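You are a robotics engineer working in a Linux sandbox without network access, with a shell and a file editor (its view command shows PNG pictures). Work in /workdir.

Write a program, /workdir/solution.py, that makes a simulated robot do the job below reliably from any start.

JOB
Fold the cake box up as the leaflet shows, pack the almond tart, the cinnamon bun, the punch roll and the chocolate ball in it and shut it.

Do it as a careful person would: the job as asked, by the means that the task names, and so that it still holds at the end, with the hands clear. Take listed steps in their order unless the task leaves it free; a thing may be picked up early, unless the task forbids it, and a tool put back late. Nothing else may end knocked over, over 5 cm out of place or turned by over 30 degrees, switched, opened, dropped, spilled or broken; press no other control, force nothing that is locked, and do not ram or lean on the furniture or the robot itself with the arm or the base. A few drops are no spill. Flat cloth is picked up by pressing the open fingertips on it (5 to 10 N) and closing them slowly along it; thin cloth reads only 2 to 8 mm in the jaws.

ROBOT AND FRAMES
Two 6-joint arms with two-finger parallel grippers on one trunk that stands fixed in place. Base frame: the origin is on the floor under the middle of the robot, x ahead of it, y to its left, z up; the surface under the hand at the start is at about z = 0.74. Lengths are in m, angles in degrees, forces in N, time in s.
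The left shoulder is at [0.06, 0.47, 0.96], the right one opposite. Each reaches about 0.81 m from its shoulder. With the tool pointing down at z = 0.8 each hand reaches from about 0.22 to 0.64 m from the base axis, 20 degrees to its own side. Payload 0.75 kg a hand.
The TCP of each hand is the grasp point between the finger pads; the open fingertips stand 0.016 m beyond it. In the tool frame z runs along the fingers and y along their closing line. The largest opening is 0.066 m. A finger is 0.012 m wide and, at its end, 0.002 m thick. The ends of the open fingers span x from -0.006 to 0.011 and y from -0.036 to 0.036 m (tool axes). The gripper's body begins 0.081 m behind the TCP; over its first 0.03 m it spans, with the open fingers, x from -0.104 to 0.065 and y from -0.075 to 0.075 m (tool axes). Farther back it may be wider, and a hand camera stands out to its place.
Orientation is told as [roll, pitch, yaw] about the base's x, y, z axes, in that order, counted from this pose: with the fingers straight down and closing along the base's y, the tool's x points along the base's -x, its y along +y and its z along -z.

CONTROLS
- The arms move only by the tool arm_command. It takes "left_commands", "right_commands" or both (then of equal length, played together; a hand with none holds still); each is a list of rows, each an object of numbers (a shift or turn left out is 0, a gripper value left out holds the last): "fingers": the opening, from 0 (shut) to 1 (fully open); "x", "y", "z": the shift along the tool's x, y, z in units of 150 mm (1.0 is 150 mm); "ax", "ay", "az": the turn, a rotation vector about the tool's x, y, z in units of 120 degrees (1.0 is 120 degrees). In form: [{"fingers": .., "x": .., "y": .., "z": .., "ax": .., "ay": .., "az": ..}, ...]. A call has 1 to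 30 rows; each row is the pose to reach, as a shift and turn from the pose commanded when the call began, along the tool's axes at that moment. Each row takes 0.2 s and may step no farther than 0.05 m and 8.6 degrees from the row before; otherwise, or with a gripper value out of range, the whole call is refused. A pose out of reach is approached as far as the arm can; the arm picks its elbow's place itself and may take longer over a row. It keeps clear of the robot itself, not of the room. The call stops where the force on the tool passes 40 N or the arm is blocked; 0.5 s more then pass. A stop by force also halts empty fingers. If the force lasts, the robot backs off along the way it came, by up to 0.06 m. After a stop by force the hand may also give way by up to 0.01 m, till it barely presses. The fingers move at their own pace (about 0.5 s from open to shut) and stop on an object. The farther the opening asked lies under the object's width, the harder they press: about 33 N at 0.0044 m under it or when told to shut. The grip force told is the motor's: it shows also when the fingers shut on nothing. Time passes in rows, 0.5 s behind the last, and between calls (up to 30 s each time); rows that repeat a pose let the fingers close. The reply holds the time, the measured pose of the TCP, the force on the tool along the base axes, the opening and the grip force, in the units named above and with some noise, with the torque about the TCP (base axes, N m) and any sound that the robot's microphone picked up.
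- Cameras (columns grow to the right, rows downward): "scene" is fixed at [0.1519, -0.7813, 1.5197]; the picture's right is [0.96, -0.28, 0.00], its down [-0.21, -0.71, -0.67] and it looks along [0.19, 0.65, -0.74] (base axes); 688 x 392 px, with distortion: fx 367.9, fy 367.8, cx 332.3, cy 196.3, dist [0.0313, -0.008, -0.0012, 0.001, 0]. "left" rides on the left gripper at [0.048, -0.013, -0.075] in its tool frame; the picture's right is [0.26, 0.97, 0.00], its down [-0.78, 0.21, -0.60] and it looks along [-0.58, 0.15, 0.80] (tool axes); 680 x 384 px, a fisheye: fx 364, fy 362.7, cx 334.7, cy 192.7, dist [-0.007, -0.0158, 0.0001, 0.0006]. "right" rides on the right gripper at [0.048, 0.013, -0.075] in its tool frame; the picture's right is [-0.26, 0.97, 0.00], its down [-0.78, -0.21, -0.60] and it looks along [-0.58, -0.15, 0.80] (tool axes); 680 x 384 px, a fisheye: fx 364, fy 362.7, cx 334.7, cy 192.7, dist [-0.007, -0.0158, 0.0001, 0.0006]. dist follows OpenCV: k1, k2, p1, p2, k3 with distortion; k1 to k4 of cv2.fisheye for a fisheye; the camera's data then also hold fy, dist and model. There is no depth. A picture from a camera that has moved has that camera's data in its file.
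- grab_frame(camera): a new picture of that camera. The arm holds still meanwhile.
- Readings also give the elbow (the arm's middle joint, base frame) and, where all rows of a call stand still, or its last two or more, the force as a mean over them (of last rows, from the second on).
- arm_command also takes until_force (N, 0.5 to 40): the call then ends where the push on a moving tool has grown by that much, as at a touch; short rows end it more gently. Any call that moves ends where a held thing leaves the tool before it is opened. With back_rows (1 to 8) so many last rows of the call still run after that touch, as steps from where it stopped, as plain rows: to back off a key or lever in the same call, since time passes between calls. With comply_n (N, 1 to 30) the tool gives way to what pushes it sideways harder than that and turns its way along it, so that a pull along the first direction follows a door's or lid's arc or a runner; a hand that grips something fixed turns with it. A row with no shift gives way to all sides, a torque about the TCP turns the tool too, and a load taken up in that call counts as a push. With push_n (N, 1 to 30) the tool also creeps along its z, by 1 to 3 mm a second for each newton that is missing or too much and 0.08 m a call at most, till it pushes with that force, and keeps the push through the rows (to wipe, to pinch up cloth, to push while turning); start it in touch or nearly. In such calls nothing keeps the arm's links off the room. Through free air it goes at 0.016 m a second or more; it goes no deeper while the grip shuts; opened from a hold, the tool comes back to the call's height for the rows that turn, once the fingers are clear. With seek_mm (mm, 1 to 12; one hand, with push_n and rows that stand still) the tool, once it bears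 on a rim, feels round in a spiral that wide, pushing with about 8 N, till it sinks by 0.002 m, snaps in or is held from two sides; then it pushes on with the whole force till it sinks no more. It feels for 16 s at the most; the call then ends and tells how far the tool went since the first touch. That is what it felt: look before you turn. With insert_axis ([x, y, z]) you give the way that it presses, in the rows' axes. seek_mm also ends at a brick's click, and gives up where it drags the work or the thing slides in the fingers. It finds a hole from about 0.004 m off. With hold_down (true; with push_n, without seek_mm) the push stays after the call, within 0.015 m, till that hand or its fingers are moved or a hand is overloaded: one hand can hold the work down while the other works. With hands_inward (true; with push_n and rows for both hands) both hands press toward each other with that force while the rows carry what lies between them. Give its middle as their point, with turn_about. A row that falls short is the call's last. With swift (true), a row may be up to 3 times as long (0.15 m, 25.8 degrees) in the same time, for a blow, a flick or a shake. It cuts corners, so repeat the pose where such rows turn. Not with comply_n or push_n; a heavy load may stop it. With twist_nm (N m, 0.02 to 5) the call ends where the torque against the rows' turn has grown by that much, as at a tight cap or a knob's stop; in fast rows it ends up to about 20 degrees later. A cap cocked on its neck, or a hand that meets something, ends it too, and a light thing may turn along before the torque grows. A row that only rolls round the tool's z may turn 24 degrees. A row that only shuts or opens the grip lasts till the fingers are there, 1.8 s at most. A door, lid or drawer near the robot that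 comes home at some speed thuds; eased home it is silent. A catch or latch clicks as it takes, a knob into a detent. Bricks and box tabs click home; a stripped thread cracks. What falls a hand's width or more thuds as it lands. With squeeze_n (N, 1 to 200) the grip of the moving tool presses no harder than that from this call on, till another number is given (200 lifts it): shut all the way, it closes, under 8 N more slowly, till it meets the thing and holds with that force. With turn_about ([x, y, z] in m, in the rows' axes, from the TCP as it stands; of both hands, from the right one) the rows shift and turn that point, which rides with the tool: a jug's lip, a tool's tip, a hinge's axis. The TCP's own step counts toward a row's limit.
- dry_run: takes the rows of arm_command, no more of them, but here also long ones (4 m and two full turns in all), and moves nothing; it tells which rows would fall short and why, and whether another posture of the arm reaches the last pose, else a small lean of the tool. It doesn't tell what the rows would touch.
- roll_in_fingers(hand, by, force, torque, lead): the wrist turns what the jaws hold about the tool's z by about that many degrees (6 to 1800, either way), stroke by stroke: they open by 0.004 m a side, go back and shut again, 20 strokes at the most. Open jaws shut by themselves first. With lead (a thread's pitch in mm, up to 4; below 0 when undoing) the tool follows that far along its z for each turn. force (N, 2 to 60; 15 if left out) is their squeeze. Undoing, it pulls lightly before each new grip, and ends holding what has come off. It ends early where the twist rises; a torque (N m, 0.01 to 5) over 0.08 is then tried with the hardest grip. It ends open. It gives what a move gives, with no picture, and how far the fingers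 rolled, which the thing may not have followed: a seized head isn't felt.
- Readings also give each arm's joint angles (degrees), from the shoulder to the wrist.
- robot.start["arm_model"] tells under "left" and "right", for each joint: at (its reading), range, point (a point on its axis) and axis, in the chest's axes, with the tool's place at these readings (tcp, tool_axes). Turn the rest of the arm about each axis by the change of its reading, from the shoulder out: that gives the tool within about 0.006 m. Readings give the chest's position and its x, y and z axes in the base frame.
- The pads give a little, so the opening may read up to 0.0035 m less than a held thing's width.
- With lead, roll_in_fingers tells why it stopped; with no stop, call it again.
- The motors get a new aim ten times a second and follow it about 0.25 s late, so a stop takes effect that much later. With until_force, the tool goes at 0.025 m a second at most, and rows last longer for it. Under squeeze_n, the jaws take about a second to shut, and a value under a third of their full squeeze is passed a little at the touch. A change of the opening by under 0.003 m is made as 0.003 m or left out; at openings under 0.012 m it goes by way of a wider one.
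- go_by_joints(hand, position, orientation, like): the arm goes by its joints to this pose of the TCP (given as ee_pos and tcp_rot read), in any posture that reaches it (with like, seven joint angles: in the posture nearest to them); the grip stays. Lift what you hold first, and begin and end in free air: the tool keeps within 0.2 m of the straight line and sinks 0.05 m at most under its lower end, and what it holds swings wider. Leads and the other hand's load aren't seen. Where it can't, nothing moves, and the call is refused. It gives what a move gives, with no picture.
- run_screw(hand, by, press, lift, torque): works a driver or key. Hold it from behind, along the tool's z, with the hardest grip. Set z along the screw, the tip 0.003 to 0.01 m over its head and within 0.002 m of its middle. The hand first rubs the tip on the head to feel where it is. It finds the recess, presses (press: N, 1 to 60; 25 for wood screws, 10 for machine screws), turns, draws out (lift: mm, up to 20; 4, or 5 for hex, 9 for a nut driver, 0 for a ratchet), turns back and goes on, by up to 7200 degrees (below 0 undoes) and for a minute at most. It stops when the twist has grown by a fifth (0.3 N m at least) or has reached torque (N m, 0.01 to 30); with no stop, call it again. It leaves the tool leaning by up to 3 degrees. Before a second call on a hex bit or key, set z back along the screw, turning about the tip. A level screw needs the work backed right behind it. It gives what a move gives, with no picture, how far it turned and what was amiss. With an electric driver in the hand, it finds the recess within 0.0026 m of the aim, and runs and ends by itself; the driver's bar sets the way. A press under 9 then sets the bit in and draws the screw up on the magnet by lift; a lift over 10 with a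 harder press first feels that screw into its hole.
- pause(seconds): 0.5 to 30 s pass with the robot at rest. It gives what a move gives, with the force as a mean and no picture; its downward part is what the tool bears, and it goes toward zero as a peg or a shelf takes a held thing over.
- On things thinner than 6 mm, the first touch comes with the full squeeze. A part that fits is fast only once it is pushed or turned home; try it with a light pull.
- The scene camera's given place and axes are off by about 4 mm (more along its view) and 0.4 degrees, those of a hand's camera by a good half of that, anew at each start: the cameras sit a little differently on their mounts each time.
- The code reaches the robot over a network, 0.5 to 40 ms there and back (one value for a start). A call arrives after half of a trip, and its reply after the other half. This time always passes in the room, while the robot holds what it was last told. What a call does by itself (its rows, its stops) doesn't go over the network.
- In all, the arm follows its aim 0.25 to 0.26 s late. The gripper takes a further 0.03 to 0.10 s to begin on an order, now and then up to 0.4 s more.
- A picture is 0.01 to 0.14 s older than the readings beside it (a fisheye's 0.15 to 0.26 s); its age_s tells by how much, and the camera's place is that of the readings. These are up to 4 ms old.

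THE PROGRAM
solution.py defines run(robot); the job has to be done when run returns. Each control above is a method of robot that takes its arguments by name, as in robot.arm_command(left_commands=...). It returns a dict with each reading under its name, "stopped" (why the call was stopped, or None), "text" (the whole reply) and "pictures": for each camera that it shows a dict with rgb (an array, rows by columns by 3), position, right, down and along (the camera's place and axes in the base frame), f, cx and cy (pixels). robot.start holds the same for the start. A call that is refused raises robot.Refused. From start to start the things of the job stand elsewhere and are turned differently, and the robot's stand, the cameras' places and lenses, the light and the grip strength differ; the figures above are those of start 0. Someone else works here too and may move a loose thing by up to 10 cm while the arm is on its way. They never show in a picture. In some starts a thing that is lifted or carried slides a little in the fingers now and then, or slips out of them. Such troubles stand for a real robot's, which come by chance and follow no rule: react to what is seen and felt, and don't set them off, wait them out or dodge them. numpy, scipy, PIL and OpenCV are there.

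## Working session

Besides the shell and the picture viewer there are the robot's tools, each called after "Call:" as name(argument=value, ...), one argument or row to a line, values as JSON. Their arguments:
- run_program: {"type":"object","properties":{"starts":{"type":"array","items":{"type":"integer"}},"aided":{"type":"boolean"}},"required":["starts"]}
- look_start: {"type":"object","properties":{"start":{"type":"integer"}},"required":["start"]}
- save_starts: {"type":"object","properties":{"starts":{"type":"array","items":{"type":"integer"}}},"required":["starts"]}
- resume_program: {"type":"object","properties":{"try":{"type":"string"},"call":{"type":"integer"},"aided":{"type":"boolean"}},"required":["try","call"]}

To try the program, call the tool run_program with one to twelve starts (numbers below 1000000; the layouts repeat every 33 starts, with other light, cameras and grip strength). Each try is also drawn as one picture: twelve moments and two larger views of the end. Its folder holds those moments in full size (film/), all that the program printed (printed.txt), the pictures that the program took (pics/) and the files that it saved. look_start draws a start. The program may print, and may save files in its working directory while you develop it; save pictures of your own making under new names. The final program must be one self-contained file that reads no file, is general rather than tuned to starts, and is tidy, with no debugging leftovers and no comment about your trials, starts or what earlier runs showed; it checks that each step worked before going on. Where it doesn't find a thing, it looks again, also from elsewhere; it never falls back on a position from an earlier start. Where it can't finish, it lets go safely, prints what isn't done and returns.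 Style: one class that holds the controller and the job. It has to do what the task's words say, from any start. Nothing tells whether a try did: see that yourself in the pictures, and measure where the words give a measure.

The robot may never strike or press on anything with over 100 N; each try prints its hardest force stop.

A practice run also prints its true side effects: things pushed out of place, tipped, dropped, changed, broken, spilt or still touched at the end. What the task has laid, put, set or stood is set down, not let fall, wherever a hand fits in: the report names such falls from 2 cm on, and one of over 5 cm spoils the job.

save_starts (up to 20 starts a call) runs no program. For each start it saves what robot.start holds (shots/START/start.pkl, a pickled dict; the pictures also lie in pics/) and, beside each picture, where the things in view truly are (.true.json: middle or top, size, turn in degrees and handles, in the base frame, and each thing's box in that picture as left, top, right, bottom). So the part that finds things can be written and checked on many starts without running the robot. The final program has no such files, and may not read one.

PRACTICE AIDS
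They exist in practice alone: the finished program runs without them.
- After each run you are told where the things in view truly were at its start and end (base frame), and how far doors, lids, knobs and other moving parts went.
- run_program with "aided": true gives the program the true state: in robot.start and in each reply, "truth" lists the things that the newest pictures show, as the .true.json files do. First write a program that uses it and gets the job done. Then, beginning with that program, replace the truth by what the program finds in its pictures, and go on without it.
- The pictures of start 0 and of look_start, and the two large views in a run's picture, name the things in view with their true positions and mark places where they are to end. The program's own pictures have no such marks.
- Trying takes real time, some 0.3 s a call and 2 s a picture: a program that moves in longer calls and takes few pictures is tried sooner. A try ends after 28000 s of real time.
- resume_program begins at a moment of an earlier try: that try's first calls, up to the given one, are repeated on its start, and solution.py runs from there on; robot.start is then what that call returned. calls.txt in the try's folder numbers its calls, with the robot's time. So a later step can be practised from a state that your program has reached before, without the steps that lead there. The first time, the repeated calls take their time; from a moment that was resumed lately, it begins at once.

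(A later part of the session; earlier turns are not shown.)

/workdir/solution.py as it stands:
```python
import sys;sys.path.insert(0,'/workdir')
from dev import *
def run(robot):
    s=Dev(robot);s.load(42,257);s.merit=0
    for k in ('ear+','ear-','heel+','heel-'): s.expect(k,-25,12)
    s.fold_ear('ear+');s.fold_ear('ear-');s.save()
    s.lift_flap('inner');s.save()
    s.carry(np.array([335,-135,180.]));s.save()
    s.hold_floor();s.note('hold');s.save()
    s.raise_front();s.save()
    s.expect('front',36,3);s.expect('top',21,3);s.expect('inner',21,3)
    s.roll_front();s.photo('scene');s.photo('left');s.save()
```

View /workdir/v/a.png

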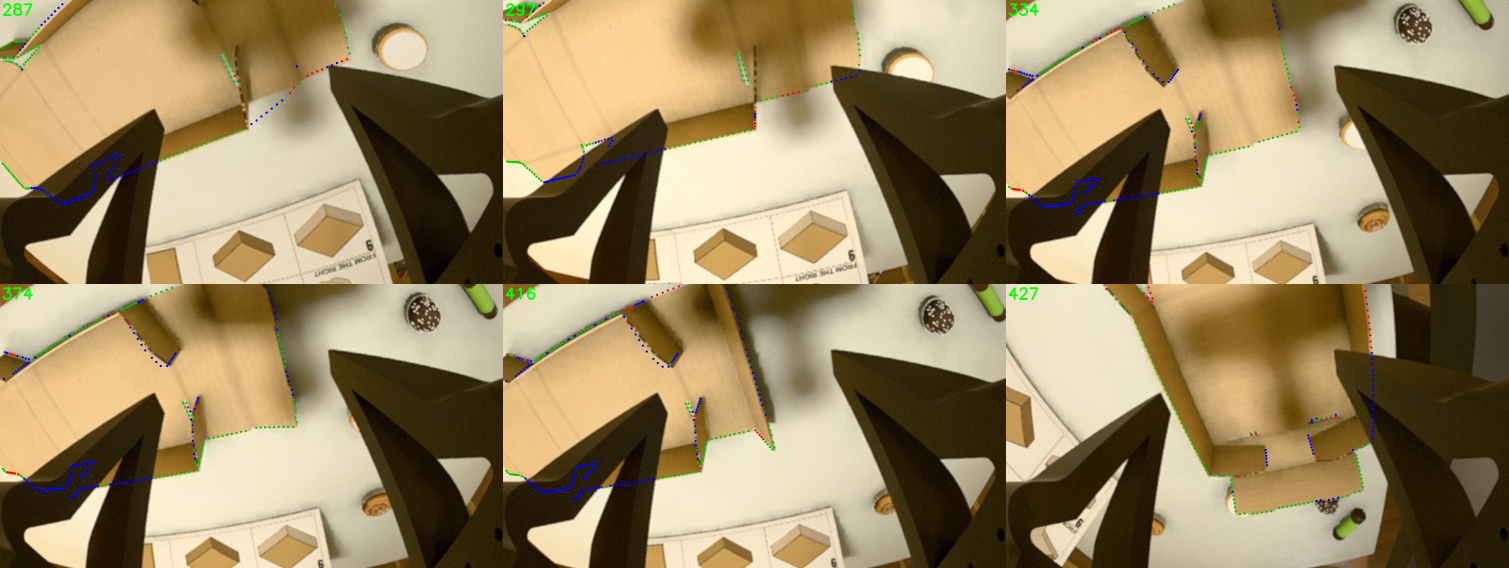

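```bash
cd /workdir && wc -l core.py job.py dev.py solution.py && cat core.py
```

```text
  521 core.py
  468 job.py
   61 dev.py
   12 solution.py
 1062 total
import cv2
import numpy as np
from scipy.ndimage import map_coordinates
from scipy.spatial.transform import Rotation

# Lengths are in millimetres and angles in degrees, except in calls to the robot.
TABLE = 740.0
HANDS = ('left', 'right')
SIDE = {'right': 1, 'left': -1}
DOWN = np.diag([-1.0, 1.0, -1.0])
EX, EY, EZ = np.eye(3)

# The arm: upper arm (forward, up), forearm, wrist to TCP.
UPPER, FORE, HAND = np.array([59.6, 0.0, 300.0]), 300.0, 199.7
TIP = np.array([3.7, 0.0, 16.0])
# Silhouette lines of the finger nearer to the hand camera and of the farther one.
FINGER_LINES = np.array([
    [[[9, 4.4, 14], [14, 18.1, -14]], [[7, -0.2, 16], [1.5, -0.25, 16]], [[-1.45, 0, 14], [-3.95, 0, -14]]],
    [[[9, 5.6, 14], [14, 20.5, -14]], [[7, -0.25, 16], [1.5, -0.25, 16]], [[-1.15, 0, 14], [-7.0, 0, -14]]]])


class Trouble(Exception):
    """A step could not be done."""


class Stopped(Trouble):
    """A move was cut short."""


def mirrored(half):
    return half + [(-x, y) for x, y in half[::-1]]


def blank():
    """The panels of the box: name -> (parent, point on the crease, crease axis, outline), lying flat.

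    The origin is the middle of the floor; y runs towards the lid and x towards the right side.
    """
    panels = {
        'floor': (None, (0, 0), (1, 0), mirrored([(83.5, -87.1), (83.5, 87.1)])),
        'front': ('floor', (0, -87.1), (-1, 0), mirrored([(84.3, -139.2), (84.3, -87.1)])),
        'top': ('front', (0, -139.2), (-1, 0), mirrored([(81.3, -143.9), (82.5, -139.2)])),
        'inner': ('top', (0, -143.9), (-1, 0), mirrored(
            [(29.5, -194.5), (30.5, -196.2), (62, -196.2), (63, -194.5), (78.5, -194.5), (81.3, -143.9)])),
        'back': ('floor', (0, 87.1), (1, 0), mirrored([(83, 87.1), (83, 139.3)])),
        'lid': ('back', (0, 139.3), (1, 0), mirrored([(80.3, 139.3), (80.3, 307)])),
        'flap': ('lid', (0, 307), (1, 0), mirrored([(75, 307), (64, 352.4)])),
    }
    for s, tag in ((1, '+'), (-1, '-')):
        for name, parent, point, axis, outline in (
                ('side', 'floor', (83.5, 0), (0, -s), [(83.5, -84.7), (135.6, -84.7), (135.6, 84.7), (83.5, 84.7)]),
                ('ear', 'side' + tag, (110, -84.7), (-1, 0),
                 [(86, -144.4), (124.5, -144.4), (134.5, -126), (134.5, -84.7), (86, -84.7)]),
                ('heel', 'side' + tag, (110, 84.7), (1, 0),
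                 [(86.3, 84.7), (134.5, 84.7), (134.5, 122.5), (124.3, 142), (86.3, 142)]),
                ('wing', 'lid', (80.3, 222), (0, -s),
                 [(80.3, 143.8), (88, 146.5), (96, 152), (110.3, 168), (124.3, 192), (124.3, 284.6), (80.3, 302)])):
            panels[name + tag] = (parent, (s * point[0], point[1]), axis, [(s * x, y) for x, y in outline][::s])
    return panels


PANELS = blank()
NAMES = list(PANELS)
SLOTS = [[(s * 28, -84), (s * 28, -80.3), (s * 64.5, -80.3), (s * 64.5, -84)][::s] for s in (1, -1)]

# Layout of the estimated state: for each arm its joint offsets, base shift and camera mount;
# the scene camera's mount; the box's place (x, y, yaw) and its creases; the error of one picture.
ARM = {'left': 0, 'right': 15}
SCENE, BOX, SHOT, SIZE = 30, 36, 52, 58
CREASE = {name: BOX + 2 + i for i, name in enumerate(NAMES) if i}


def turn(axis, angle=None):
    """Rotation matrix about a unit axis, or of a rotation vector."""
    axis = np.asarray(axis, float)
    return cv2.Rodrigues(np.radians(axis if angle is None else axis * angle))[0]


def turn_vector(R):
    return Rotation.from_matrix(R).as_rotvec(degrees=True)


def unit(v):
    v = np.asarray(v, float)
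    return v / (np.linalg.norm(v, axis=-1, keepdims=True) + 1e-12)


def wrap(angle):
    return (angle + 180) % 360 - 180


def chain(hand, q):
    """TCP, tool axes and the (point, axis) of each joint at joint angles q."""
    s = SIDE[hand]
    shoulder = np.array([60.0, -470.0 * s, 960.0])
    A = turn(EZ, s * q[0])
    elbow = shoulder + A @ turn(EY, q[1]) @ UPPER
    F = A @ turn(EY, q[1] + q[2])
    wrist = elbow + FORE * F[:, 2]
    G = F @ turn(EZ, s * q[3])
    R = G @ turn(EY, q[4]) @ turn(EZ, s * q[5])
    joints = [(shoulder, s * EZ), (shoulder, A[:, 1]), (elbow, A[:, 1]),
              (wrist, s * F[:, 2]), (wrist, G[:, 1]), (wrist, s * R[:, 2])]
    return wrist + HAND * R[:, 2], R, joints


def solve(hand, p, R, like=None):
    """Joint angles of a tool pose, in the wrist posture nearest to `like`; None out of reach."""
    s = SIDE[hand]
    w = p - HAND * R[:, 2] - [60.0, -470.0 * s, 960.0]
    d, upper = np.linalg.norm(w), np.linalg.norm(UPPER)
    if not 60 < d < upper + FORE:
        return None
    heading, slope = np.degrees([np.arctan2(w[1], w[0]), np.arctan2(np.hypot(w[0], w[1]), w[2])])
    lift = slope - np.degrees(np.arccos((upper ** 2 + d * d - FORE ** 2) / (2 * upper * d))
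                              + np.arctan2(UPPER[0], UPPER[2]))
    fore = slope + np.degrees(np.arccos((FORE ** 2 + d * d - upper ** 2) / (2 * FORE * d)))
    M = (turn(EZ, heading) @ turn(EY, fore)).T @ R
    bend, roll = np.degrees([np.arccos(np.clip(M[2, 2], -1, 1)), np.arctan2(M[1, 2], M[0, 2])])
    if like is not None and abs(wrap(s * roll - like[3])) > 90:
        bend, roll = -bend, wrap(roll + 180)
    N = (turn(EZ, roll) @ turn(EY, bend)).T @ M
    return np.array([s * heading, lift, fore - lift, s * roll, bend, s * np.degrees(np.arctan2(N[1, 0], N[0, 0]))])


def servo_error(hand, q, press=0.0):
    """How far each joint sags past its command while the tool presses down, and how far friction holds it back."""
    p, R, joints = chain(hand, q)
    shoulder, elbow, wrist = joints[0][0], joints[2][0], joints[3][0]
    weights = [(shoulder + 0.65 * (elbow - shoulder), 8.8, 1), (elbow + 0.6 * (wrist - elbow), 8.3, 2),
               (wrist + R @ [-8, 0, 90], 7.4, 5), (p + R @ TIP, -press, 5)]
    load = np.array([sum(w * (a[1] * (c[0] - o[0]) - a[0] * (c[1] - o[1])) for c, w, k in weights if k >= j) / 1000
                     for j, (o, a) in enumerate(joints)])
    return load * [0, 0.152, 0.145, 0.85, 0.8, 0], np.array([0.24, 0.3 + 0.055 * abs(load[1]), 0.46, 0.15, 0.1, 0.38])


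def project(lens, position, axes, points):
    """Pixels of points for a camera at `position` whose `axes` are its right, down and along."""
    x, y, z = np.moveaxis((points - position) @ axes, -1, 0)
    k = lens['dist']
    if lens['model'] == 'fisheye':
        r = np.hypot(x, y) + 1e-9
        t = np.arctan2(r, z)
        scale = t * np.polyval([k[3], k[2], k[1], k[0], 1], t * t) / r
        u, v, unseen = x * scale, y * scale, t > 1.35
    else:
        x, y = x / np.maximum(z, 1), y / np.maximum(z, 1)
        r = x * x + y * y
        scale = np.polyval([k[4], k[1], k[0], 1], r)
        u = x * scale + 2 * k[2] * x * y + k[3] * (r + 2 * x * x)
        v = y * scale + 2 * k[3] * x * y + k[2] * (r + 2 * y * y)
        unseen = r > 2.5
    pixels = np.stack([u * lens['f'] + lens['cx'], v * lens['fy'] + lens['cy']], -1)
    pixels[unseen] = -1000
    return pixels


def panel_frames(x):
    """For each panel the rotation and shift that take its flat coordinates to the base frame."""
    frames = {'floor': (turn(EZ, x[BOX + 2]), np.array([x[BOX], x[BOX + 1], TABLE + 1]))}
    for name in NAMES[1:]:
        parent, point, axis, _ = PANELS[name]
        R, t = frames[parent]
        folded = R @ turn([*axis, 0], x[CREASE[name]])
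        frames[name] = folded, t + (R - folded) @ [*point, 0]
    return frames


def inside(outline, points):
    a = np.asarray(outline, float)
    b = np.roll(a, -1, 0)
    x, y = points[:, :1], points[:, 1:2]
    spans = (a[:, 1] > y) != (b[:, 1] > y)
    return (spans & (x < a[:, 0] + (y - a[:, 1]) * (b[:, 0] - a[:, 0]) / (b[:, 1] - a[:, 1] + 1e-9))).sum(1) % 2 == 1


def first_hit(frames, origin, points):
    """Distance along the rays from origin through the points to the nearest card, and that panel's index."""
    rays = unit(points - origin)
    depth, which = np.full(len(rays), np.inf), np.full(len(rays), -1)
    for i, name in enumerate(NAMES):
        R, t = frames[name]
        o, d = (origin - t) @ R, rays @ R
        s = -o[2] / np.where(abs(d[:, 2]) < 1e-9, 1e-9, d[:, 2])
        at = o[:2] + s[:, None] * d[:, :2]
        hit = (s > 0) & (s < depth) & inside(PANELS[name][3], at)
        if not i:
            hit &= ~inside(SLOTS[0], at) & ~inside(SLOTS[1], at)
        depth[hit], which[hit] = s[hit], i
    return depth, which


def edge_samples(step=5.0):
    """Points along all panel edges: panel index, flat place, direction and inward normal."""
    index, place, along = [], [], []
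    for i, outline in list(enumerate(p[3] for p in PANELS.values())) + [(0, s) for s in SLOTS]:
        corners = np.array(outline, float)
        for a, b in zip(corners, np.roll(corners, -1, 0)):
            length = np.linalg.norm(b - a)
            count = int((length - 3) / step)
            for k in range(count):
                index.append(i)
                place.append([*(a + unit(b - a) * (1.5 + (length - 3) * (k + 0.5) / count)), 0])
                along.append([*unit(b - a), 0])
    return np.array(index), np.array(place), np.array(along), np.cross(EZ, along)


EDGE_PANEL, EDGE_PLACE, EDGE_ALONG, EDGE_INWARD = edge_samples()


class Core:
    def __init__(self, robot):
        self.robot = robot
        self.reading = robot.start
        self.x = np.zeros(SIZE)
        arm = [1, 0.7, 0.7, 3, 3, 4, 6, 6, 4, 0.9, 0.9, 3.4, 0.25, 0.25, 0.25]
        self.P = np.diag(np.square(arm * 2 + [4, 4, 10, 0.5, 0.5, 0.5] + [15, 15, 3] + [0.01] * 13 + [1] * 6))
        self.aim = {}
        self.way = {hand: np.zeros(6) for hand in HANDS}
        self.goal = {}
        self.press = {hand: 0.0 for hand in HANDS}
        self.gap = {hand: 66.0 for hand in HANDS}
        self.merit = 0
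        self.calls = 0  # DEV

    # ---- where the hands and cameras truly are

    def joints(self, hand):
        r = self.reading
        R = Rotation.from_euler('xyz', r[hand + '_tcp_rot'], degrees=True).as_matrix() @ DOWN
        told = np.delete(r[hand + '_joint angles'], 2)
        q = solve(hand, 1000 * np.array(r[hand + '_ee_pos']), R, told)
        return told if q is None or abs(q - told).max() > 0.5 else q

    def tool(self, hand, q=None, x=None):
        x = (self.x if x is None else x)[ARM[hand]:]
        p, R, _ = chain(hand, (self.joints(hand) if q is None else q) + x[:6])
        return p + x[6:9], R

    def joints_for(self, hand, p, R, like=None):
        x = self.x[ARM[hand]:]
        q = solve(hand, p - x[6:9], R, like)
        return None if q is None else q - x[:6]

    def opening(self, hand):
        return 1000 * self.reading[hand + '_opening']

    @staticmethod
    def mount(hand, x):
        """Place and axes of a hand's camera in its tool frame."""
        s, x = SIDE[hand], x[ARM[hand]:]
        axes = np.array([[-0.2560 * s, -0.7757, -0.5768], [0.9667, -0.2054 * s, -0.1527 * s], [0, -0.5967, 0.8025]])
        return np.array([48, 12.45 * s, -74.6]) + axes @ x[9:12], axes @ turn(x[12:15])

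    def camera(self, shot, x=None):
        x = self.x if x is None else x
        if shot['name'] == 'scene':
            axes = np.c_[shot['right'], shot['down'], shot['along']]
            return 1000 * np.array(shot['position']) + axes @ x[SCENE:SCENE + 3], axes @ turn(x[SCENE + 3:SCENE + 6])
        p, R = self.tool(shot['name'], shot['joints'], x)
        place, axes = self.mount(shot['name'], x)
        return p + R @ place + x[SHOT:SHOT + 3], turn(x[SHOT + 3:SHOT + 6]) @ R @ axes

    def call(self, control, **arguments):
        self.calls += 1  # DEV
        try:
            reply = getattr(self.robot, control)(**arguments)
        except self.robot.Refused as refusal:
            print('REFUSED', control, refusal)  # DEV
            raise Stopped(str(refusal)) from refusal
        if 'time' in reply:
            self.reading = reply
        self.reply = reply  # DEV
        return reply

    def photo(self, name):
        if name != 'scene':
            self.call('pause', seconds=0.5)
        shot = dict(self.call('grab_frame', camera=name)['pictures'][name], name=name)
        if name != 'scene':
            shot['joints'], shot['opening'] = self.joints(name), self.opening(name)
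        self.x[SHOT:] = 0
        self.P[SHOT:], self.P[:, SHOT:] = 0, 0
        self.P[SHOT:, SHOT:] = np.diag(np.square([0.5] * 3 + [0.12] * 3))
        return shot

    # ---- fitting the model to pictures

    def fit(self, shot, find_edges, rounds=7, free=None):
        """Updates the state from the edges in one picture; returns the share of the expected edges that agree.

        find_edges(x) gives a function from a state to pixels, the edges' normals there, and a search along those.
        """
        x, P = self.x.copy(), self.P.copy()
        information = np.linalg.inv(self.P)
        for k in range(rounds):
            spread = P + self.P * 0.3 ** k
            pixels, normal, search = find_edges(x)
            if len(normal) < 8:
                self.merit = -np.inf
                return 0.0
            here = pixels(x)
            J = np.zeros((len(here), SIZE))
            for i in free or self.free(shot):
                J[:, i] = ((pixels(x + 0.01 * np.eye(SIZE)[i]) - here) * normal).sum(1) / 0.01
            sigma = np.sqrt(np.einsum('ij,jk,ik->i', J, spread, J))
            offset, found, expected = search(here, np.clip(2.5 * sigma + 2.5, 3, 45))
            step = np.zeros(SIZE)
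            for scale in (1, 0.5, 0.25, 0.25):
                noise = np.hypot(0.7, scale * sigma)
                weight = found / (1 + ((offset - J @ step) / noise) ** 2) / (4 * noise ** 2)
                P = np.linalg.inv(information + J.T @ (J * weight[:, None]))
                step = P @ (J.T @ (weight * offset) - information @ (x - self.x))
            x = x + step
        self.x, self.P = x, (P + P.T) / 2
        self.debug = here, normal, offset, found  # DEV
        agrees = found & (abs(offset - J @ step) < 1.5)
        self.merit = agrees.sum() + (agrees & expected).sum() - 2 * (expected & ~agrees).sum()
        return float((agrees & expected).sum() / max(expected.sum(), 20))

    def free(self, shot):
        own = range(SCENE, BOX) if shot['name'] == 'scene' else \
            [*range(ARM[shot['name']], ARM[shot['name']] + 15), *range(SHOT, SIZE)]
        return [*own, *(i for i in range(BOX, SHOT) if self.P[i, i] > 0.001)]

    @staticmethod
    def profiles(image, pixels, normal, reach=48, outside=0.0):
        steps = np.arange(-reach, reach + 0.1, 0.5)
        at = pixels[:, None] + normal[:, None] * steps[:, None]
        return steps, map_coordinates(image, [at[..., 1], at[..., 0]], order=1, cval=outside)

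    @staticmethod
    def best_step(steps, score, width, least):
        """The strongest peak of each row of scores within the width, preferring near ones."""
        peak = (score[:, 1:-1] >= score[:, :-2]) & (score[:, 1:-1] > score[:, 2:]) & (score[:, :-2] > 0) & (score[:, 2:] > 0)
        near = np.clip(1 - 0.5 * (steps[1:-1] / width[:, None]) ** 2, 0, 1) * (abs(steps[1:-1]) <= width[:, None])
        rated = np.where(peak & (score[:, 1:-1] > least), np.minimum(score[:, 1:-1], 6 * least) * near + 0.01 * score[:, 1:-1] * (near > 0), 0)
        k, i = rated.argmax(1) + 1, np.arange(len(score))
        a, b, c = score[i, k - 1], score[i, k], score[i, k + 1]
        return steps[k] + np.clip(0.25 * (a - c) / np.minimum(a - 2 * b + c, -1e-9), -0.5, 0.5), rated.max(1) > 0

    def fit_fingers(self, shot):
        hand = shot['name']
        points, along, core = [], [], []
        for s, lines in zip((SIDE[hand], -SIDE[hand]), FINGER_LINES):
            pad = np.array([0, s * shot['opening'] / 2, 0])
            for a, b in lines * [1, s, 1]:
                for t in np.linspace(0, 1, 10 if abs(a[2] - b[2]) else 5):
                    points.append(pad + a + t * (b - a))
                    along.append(unit(b - a))
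                    core.append(pad + [4, 0.5 * s, 0])
        points, along, core = np.array(points), np.array(along), np.array(core)
        grey = cv2.GaussianBlur(shot['rgb'].astype(np.float32).mean(2), (0, 0), 0.7)

        def find_edges(x):
            def pixels(state, at=points):
                return project(shot, *self.mount(hand, state), at)
            normal = unit(pixels(x, points + 0.1 * along) - pixels(x)) @ [[0, -1], [1, 0]]
            normal *= -np.sign(((pixels(x, core) - pixels(x)) * normal).sum(1))[:, None]

            def search(here, width):
                steps, values = self.profiles(grey, here, normal)
                rise = (values[:, 4:] - values[:, :-4]) * (values[:, :-4] < 0.6 * values[:, 4:])
                return *self.best_step(steps[2:-2], rise, width, 20), np.ones(len(here), bool)
            return pixels, normal, search
        return self.fit(shot, find_edges)

    def box_edges(self, shot):
        rgb = cv2.GaussianBlur(shot['rgb'].astype(np.float32), (0, 0), 0.8)
        tint = np.log((rgb[..., 0] + 8) / (rgb[..., 2] + 8))
        blue, light = np.log(rgb[..., 2] + 8), np.log(rgb.mean(2) + 8)
        bright = rgb.max(2)
        dark = cv2.dilate((bright < 0.27 * np.percentile(bright, 90)).astype(np.float32), np.ones((5, 5)))
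        height, width_ = bright.shape

        def find_edges(x, panels=NAMES):
            frames = panel_frames(x)
            eye, axes = self.camera(shot, x)
            R = np.array([frames[n][0] for n in NAMES])[EDGE_PANEL]
            shift = np.array([frames[n][1] for n in NAMES])[EDGE_PANEL]
            points = np.einsum('nij,nj->ni', R, EDGE_PLACE) + shift
            along, inward = np.einsum('nij,nj->ni', R, EDGE_ALONG), np.einsum('nij,nj->ni', R, EDGE_INWARD)
            ray, distance = unit(points - eye), np.linalg.norm(points - eye, axis=1)
            across = unit(np.cross(ray, along))
            facing = (across * inward).sum(1)
            across *= np.sign(facing)[:, None]
            # The silhouette is the edge of whichever face of the card lies farther out.
            place = EDGE_PLACE - 0.8 * np.sign((across * R[:, :, 2]).sum(1))[:, None] * EZ
            gap = across * (distance * 1.6 / shot['f'])[:, None]
            depth_in, own = first_hit(frames, eye, points + gap)
            depth_out, behind = first_hit(frames, eye, points - gap)
            far_out = first_hit(frames, eye, points - 2.2 * gap)[1]
            uv = project(shot, eye, axes, points)
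            seen = (own == EDGE_PANEL) & (abs(facing) > 0.1) & (uv > 3).all(1) & (uv < [width_ - 4, height - 4]).all(1)
            outline = (behind < 0) & (far_out < 0)
            normals = np.array([frames[n][0][:, 2] for n in NAMES])
            bent = abs((normals[behind] * R[:, :, 2]).sum(1)) < 0.85
            overlap = (behind >= 0) & (far_out == behind) & (depth_out > distance + 8) & bent
            use = seen & (outline | overlap) & np.isin(EDGE_PANEL, [NAMES.index(n) for n in panels])
            panel, place, outline = EDGE_PANEL[use], place[use], outline[use]
            normal = unit(project(shot, eye, axes, points[use] + 0.1 * along[use]) - uv[use]) @ [[0, -1], [1, 0]]
            normal *= np.sign(((project(shot, eye, axes, (points + gap)[use]) - uv[use]) * normal).sum(1))[:, None]

            def pixels(state):
                moved = panel_frames(state)
                turned = np.array([moved[n][0] for n in NAMES])[panel]
                at = np.einsum('nij,nj->ni', turned, place) + np.array([moved[n][1] for n in NAMES])[panel]
                return project(shot, *self.camera(shot, state), at)

            def search(here, width):
                def rise(image):
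                    values = self.profiles(image, here, normal)[1]
                    return values[:, 6:] - values[:, :-6]
                steps, hidden = self.profiles(dark, here, normal, outside=1.0)
                score = np.where(outline[:, None], np.minimum(rise(tint), -2 * rise(blue)),
                                 abs(rise(light)) * (abs(rise(tint)) < 0.2))
                score[(hidden[:, 6:] > 0) | (hidden[:, :-6] > 0)] = 0
                clear = hidden[:, abs(steps) < 3].max(1, initial=0) == 0
                return *self.best_step(steps[3:-3], score, width, 0.08), clear & outline
            return pixels, normal, search
        return find_edges

    def fit_box(self, shot):
        return self.fit(shot, self.box_edges(shot))

    def loosen(self, shift=0.0, yaw=0.0):
        for i, sigma in [(BOX, shift), (BOX + 1, shift), (BOX + 2, yaw)]:
            self.P[i, i] += sigma ** 2

    def expect(self, name, angle, sigma):
        i = CREASE[name]
        self.x[i] = angle
        self.P[i], self.P[:, i] = 0, 0
        self.P[i, i] = sigma ** 2

    # ---- moving

    def jump(self, hand, q):
        """Goes by the joints to these angles, which also fixes the pose commanded."""
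        way = np.sign(q - self.joints(hand))
        sag, friction = servo_error(hand, q)
        aim = q - sag + friction * way
        p, R, _ = chain(hand, aim)
        position, orientation = np.round(p / 1000, 5), Rotation.from_matrix(R @ DOWN).as_euler('xyz', degrees=True)
        self.call('go_by_joints', hand=hand, position=position.tolist(), orientation=orientation.tolist(),
                  like=np.insert(q, 2, 0).tolist())
        self.aim[hand], self.way[hand], self.goal[hand] = aim, way, q

    def send(self, plans, **options):
        """Plays rows of (joint aims, opening in mm or None) for one or both hands."""
        steps = {hand: [] for hand in plans}
        for hand, plan in plans.items():
            last = self.aim[hand]
            for aim, opening in plan:
                (p0, R0, _), (p, R, _) = chain(hand, last), chain(hand, aim)
                parts = int(max(np.linalg.norm(p - p0) / 46, np.linalg.norm(turn_vector(R0.T @ R)) / 8.2)) + 1
                steps[hand] += [(last + (aim - last) * (k + 1) / parts, opening) for k in range(parts)]
                last = aim
        count = max(map(len, steps.values()))
        for first in range(0, count, 30):
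            commands = {}
            for hand, plan in steps.items():
                p0, R0, _ = chain(hand, self.aim[hand])
                rows = []
                for k in range(first, min(first + 30, count)):
                    aim, opening = plan[min(k, len(plan) - 1)]
                    p, R, _ = chain(hand, aim)
                    row = dict(zip(('x', 'y', 'z', 'ax', 'ay', 'az'),
                                   [*((p - p0) @ R0 / 150).tolist(), *(turn_vector(R0.T @ R) / 120).tolist()]))
                    if opening is not None:
                        row['fingers'] = float(np.clip(opening / 66, 0, 1))
                    rows.append(row)
                commands[hand + '_commands'] = rows
                self.aim[hand] = aim
            reply = self.call('arm_command', **commands, **options)
            if reply['stopped'] or 'out of reach' in reply['text']:
                self.note('STOP ' + (reply['stopped'] or reply['text'][:200]), hand)  # DEV
                for hand in plans:
                    self.aim[hand] = self.goal[hand] = self.joints(hand)
                    self.way[hand], self.press[hand], self.gap[hand] = np.zeros(6), 0.0, self.opening(hand)
                raise Stopped(reply['stopped'] or 'a place is out of reach')

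    def plan(self, hand, poses, speed=25.0, spin=6.5, press=0.0, jaws=66.0, steady=False):
        """Rows that take the tool through (TCP, axes, opening) poses, making up for sag and friction."""
        q, rows = self.goal[hand], []
        p0, R0 = self.tool(hand, q)
        way, before, pressed = self.way[hand], self.gap[hand], self.press[hand]
        for p, R, opening in poses:
            twist = turn_vector(R @ R0.T)
            opening = before if opening is None else opening
            count = int(np.ceil(max(1, np.linalg.norm(p - p0) / speed, np.linalg.norm(twist) / spin,
                                    abs(press - pressed) / 6, abs(opening - before) / jaws)))
            for t in np.arange(1, count + 1) / count:
                new = self.joints_for(hand, p0 + t * (p - p0), turn(twist * t) @ R0, q)
                if new is None:
                    raise Trouble('a place is out of reach')
                way = np.where((abs(new - q) > 0.02) & (not steady), np.sign(new - q), way)
                q = new
                sag, friction = servo_error(hand, q, pressed + t * (press - pressed))
                rows.append((q - sag + friction * way, before + t * (opening - before)))
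            p0, R0, before, pressed = p, R, opening, press
        self.goal[hand], self.way[hand], self.press[hand], self.gap[hand] = q, way, press, before
        return rows

    def move(self, hand, poses, speed=25.0, spin=6.5, press=0.0, jaws=66.0, steady=False, wait=0, **options):
        rows = self.plan(hand, poses, speed, spin, press, jaws, steady)
        self.send({hand: rows + rows[-1:] * wait}, **options)

    def trim(self, hand, tolerance=0.7, tries=4):
        """Nudges the joints until the tool has come to its goal."""
        goal = self.goal[hand]
        friction = servo_error(hand, goal)[1]
        for _ in range(tries):
            error = goal - self.joints(hand)
            off = abs(error) * [9, 9, 6, 3.5, 3.5, 1] > 0.6 * tolerance
            if not off.any():
                break
            way = np.where(off, np.sign(error), self.way[hand])
            aim = self.aim[hand] + off * error + 0.8 * friction * (way - self.way[hand])
            self.way[hand] = way
            self.send({hand: [(aim, None)] * 2})
```

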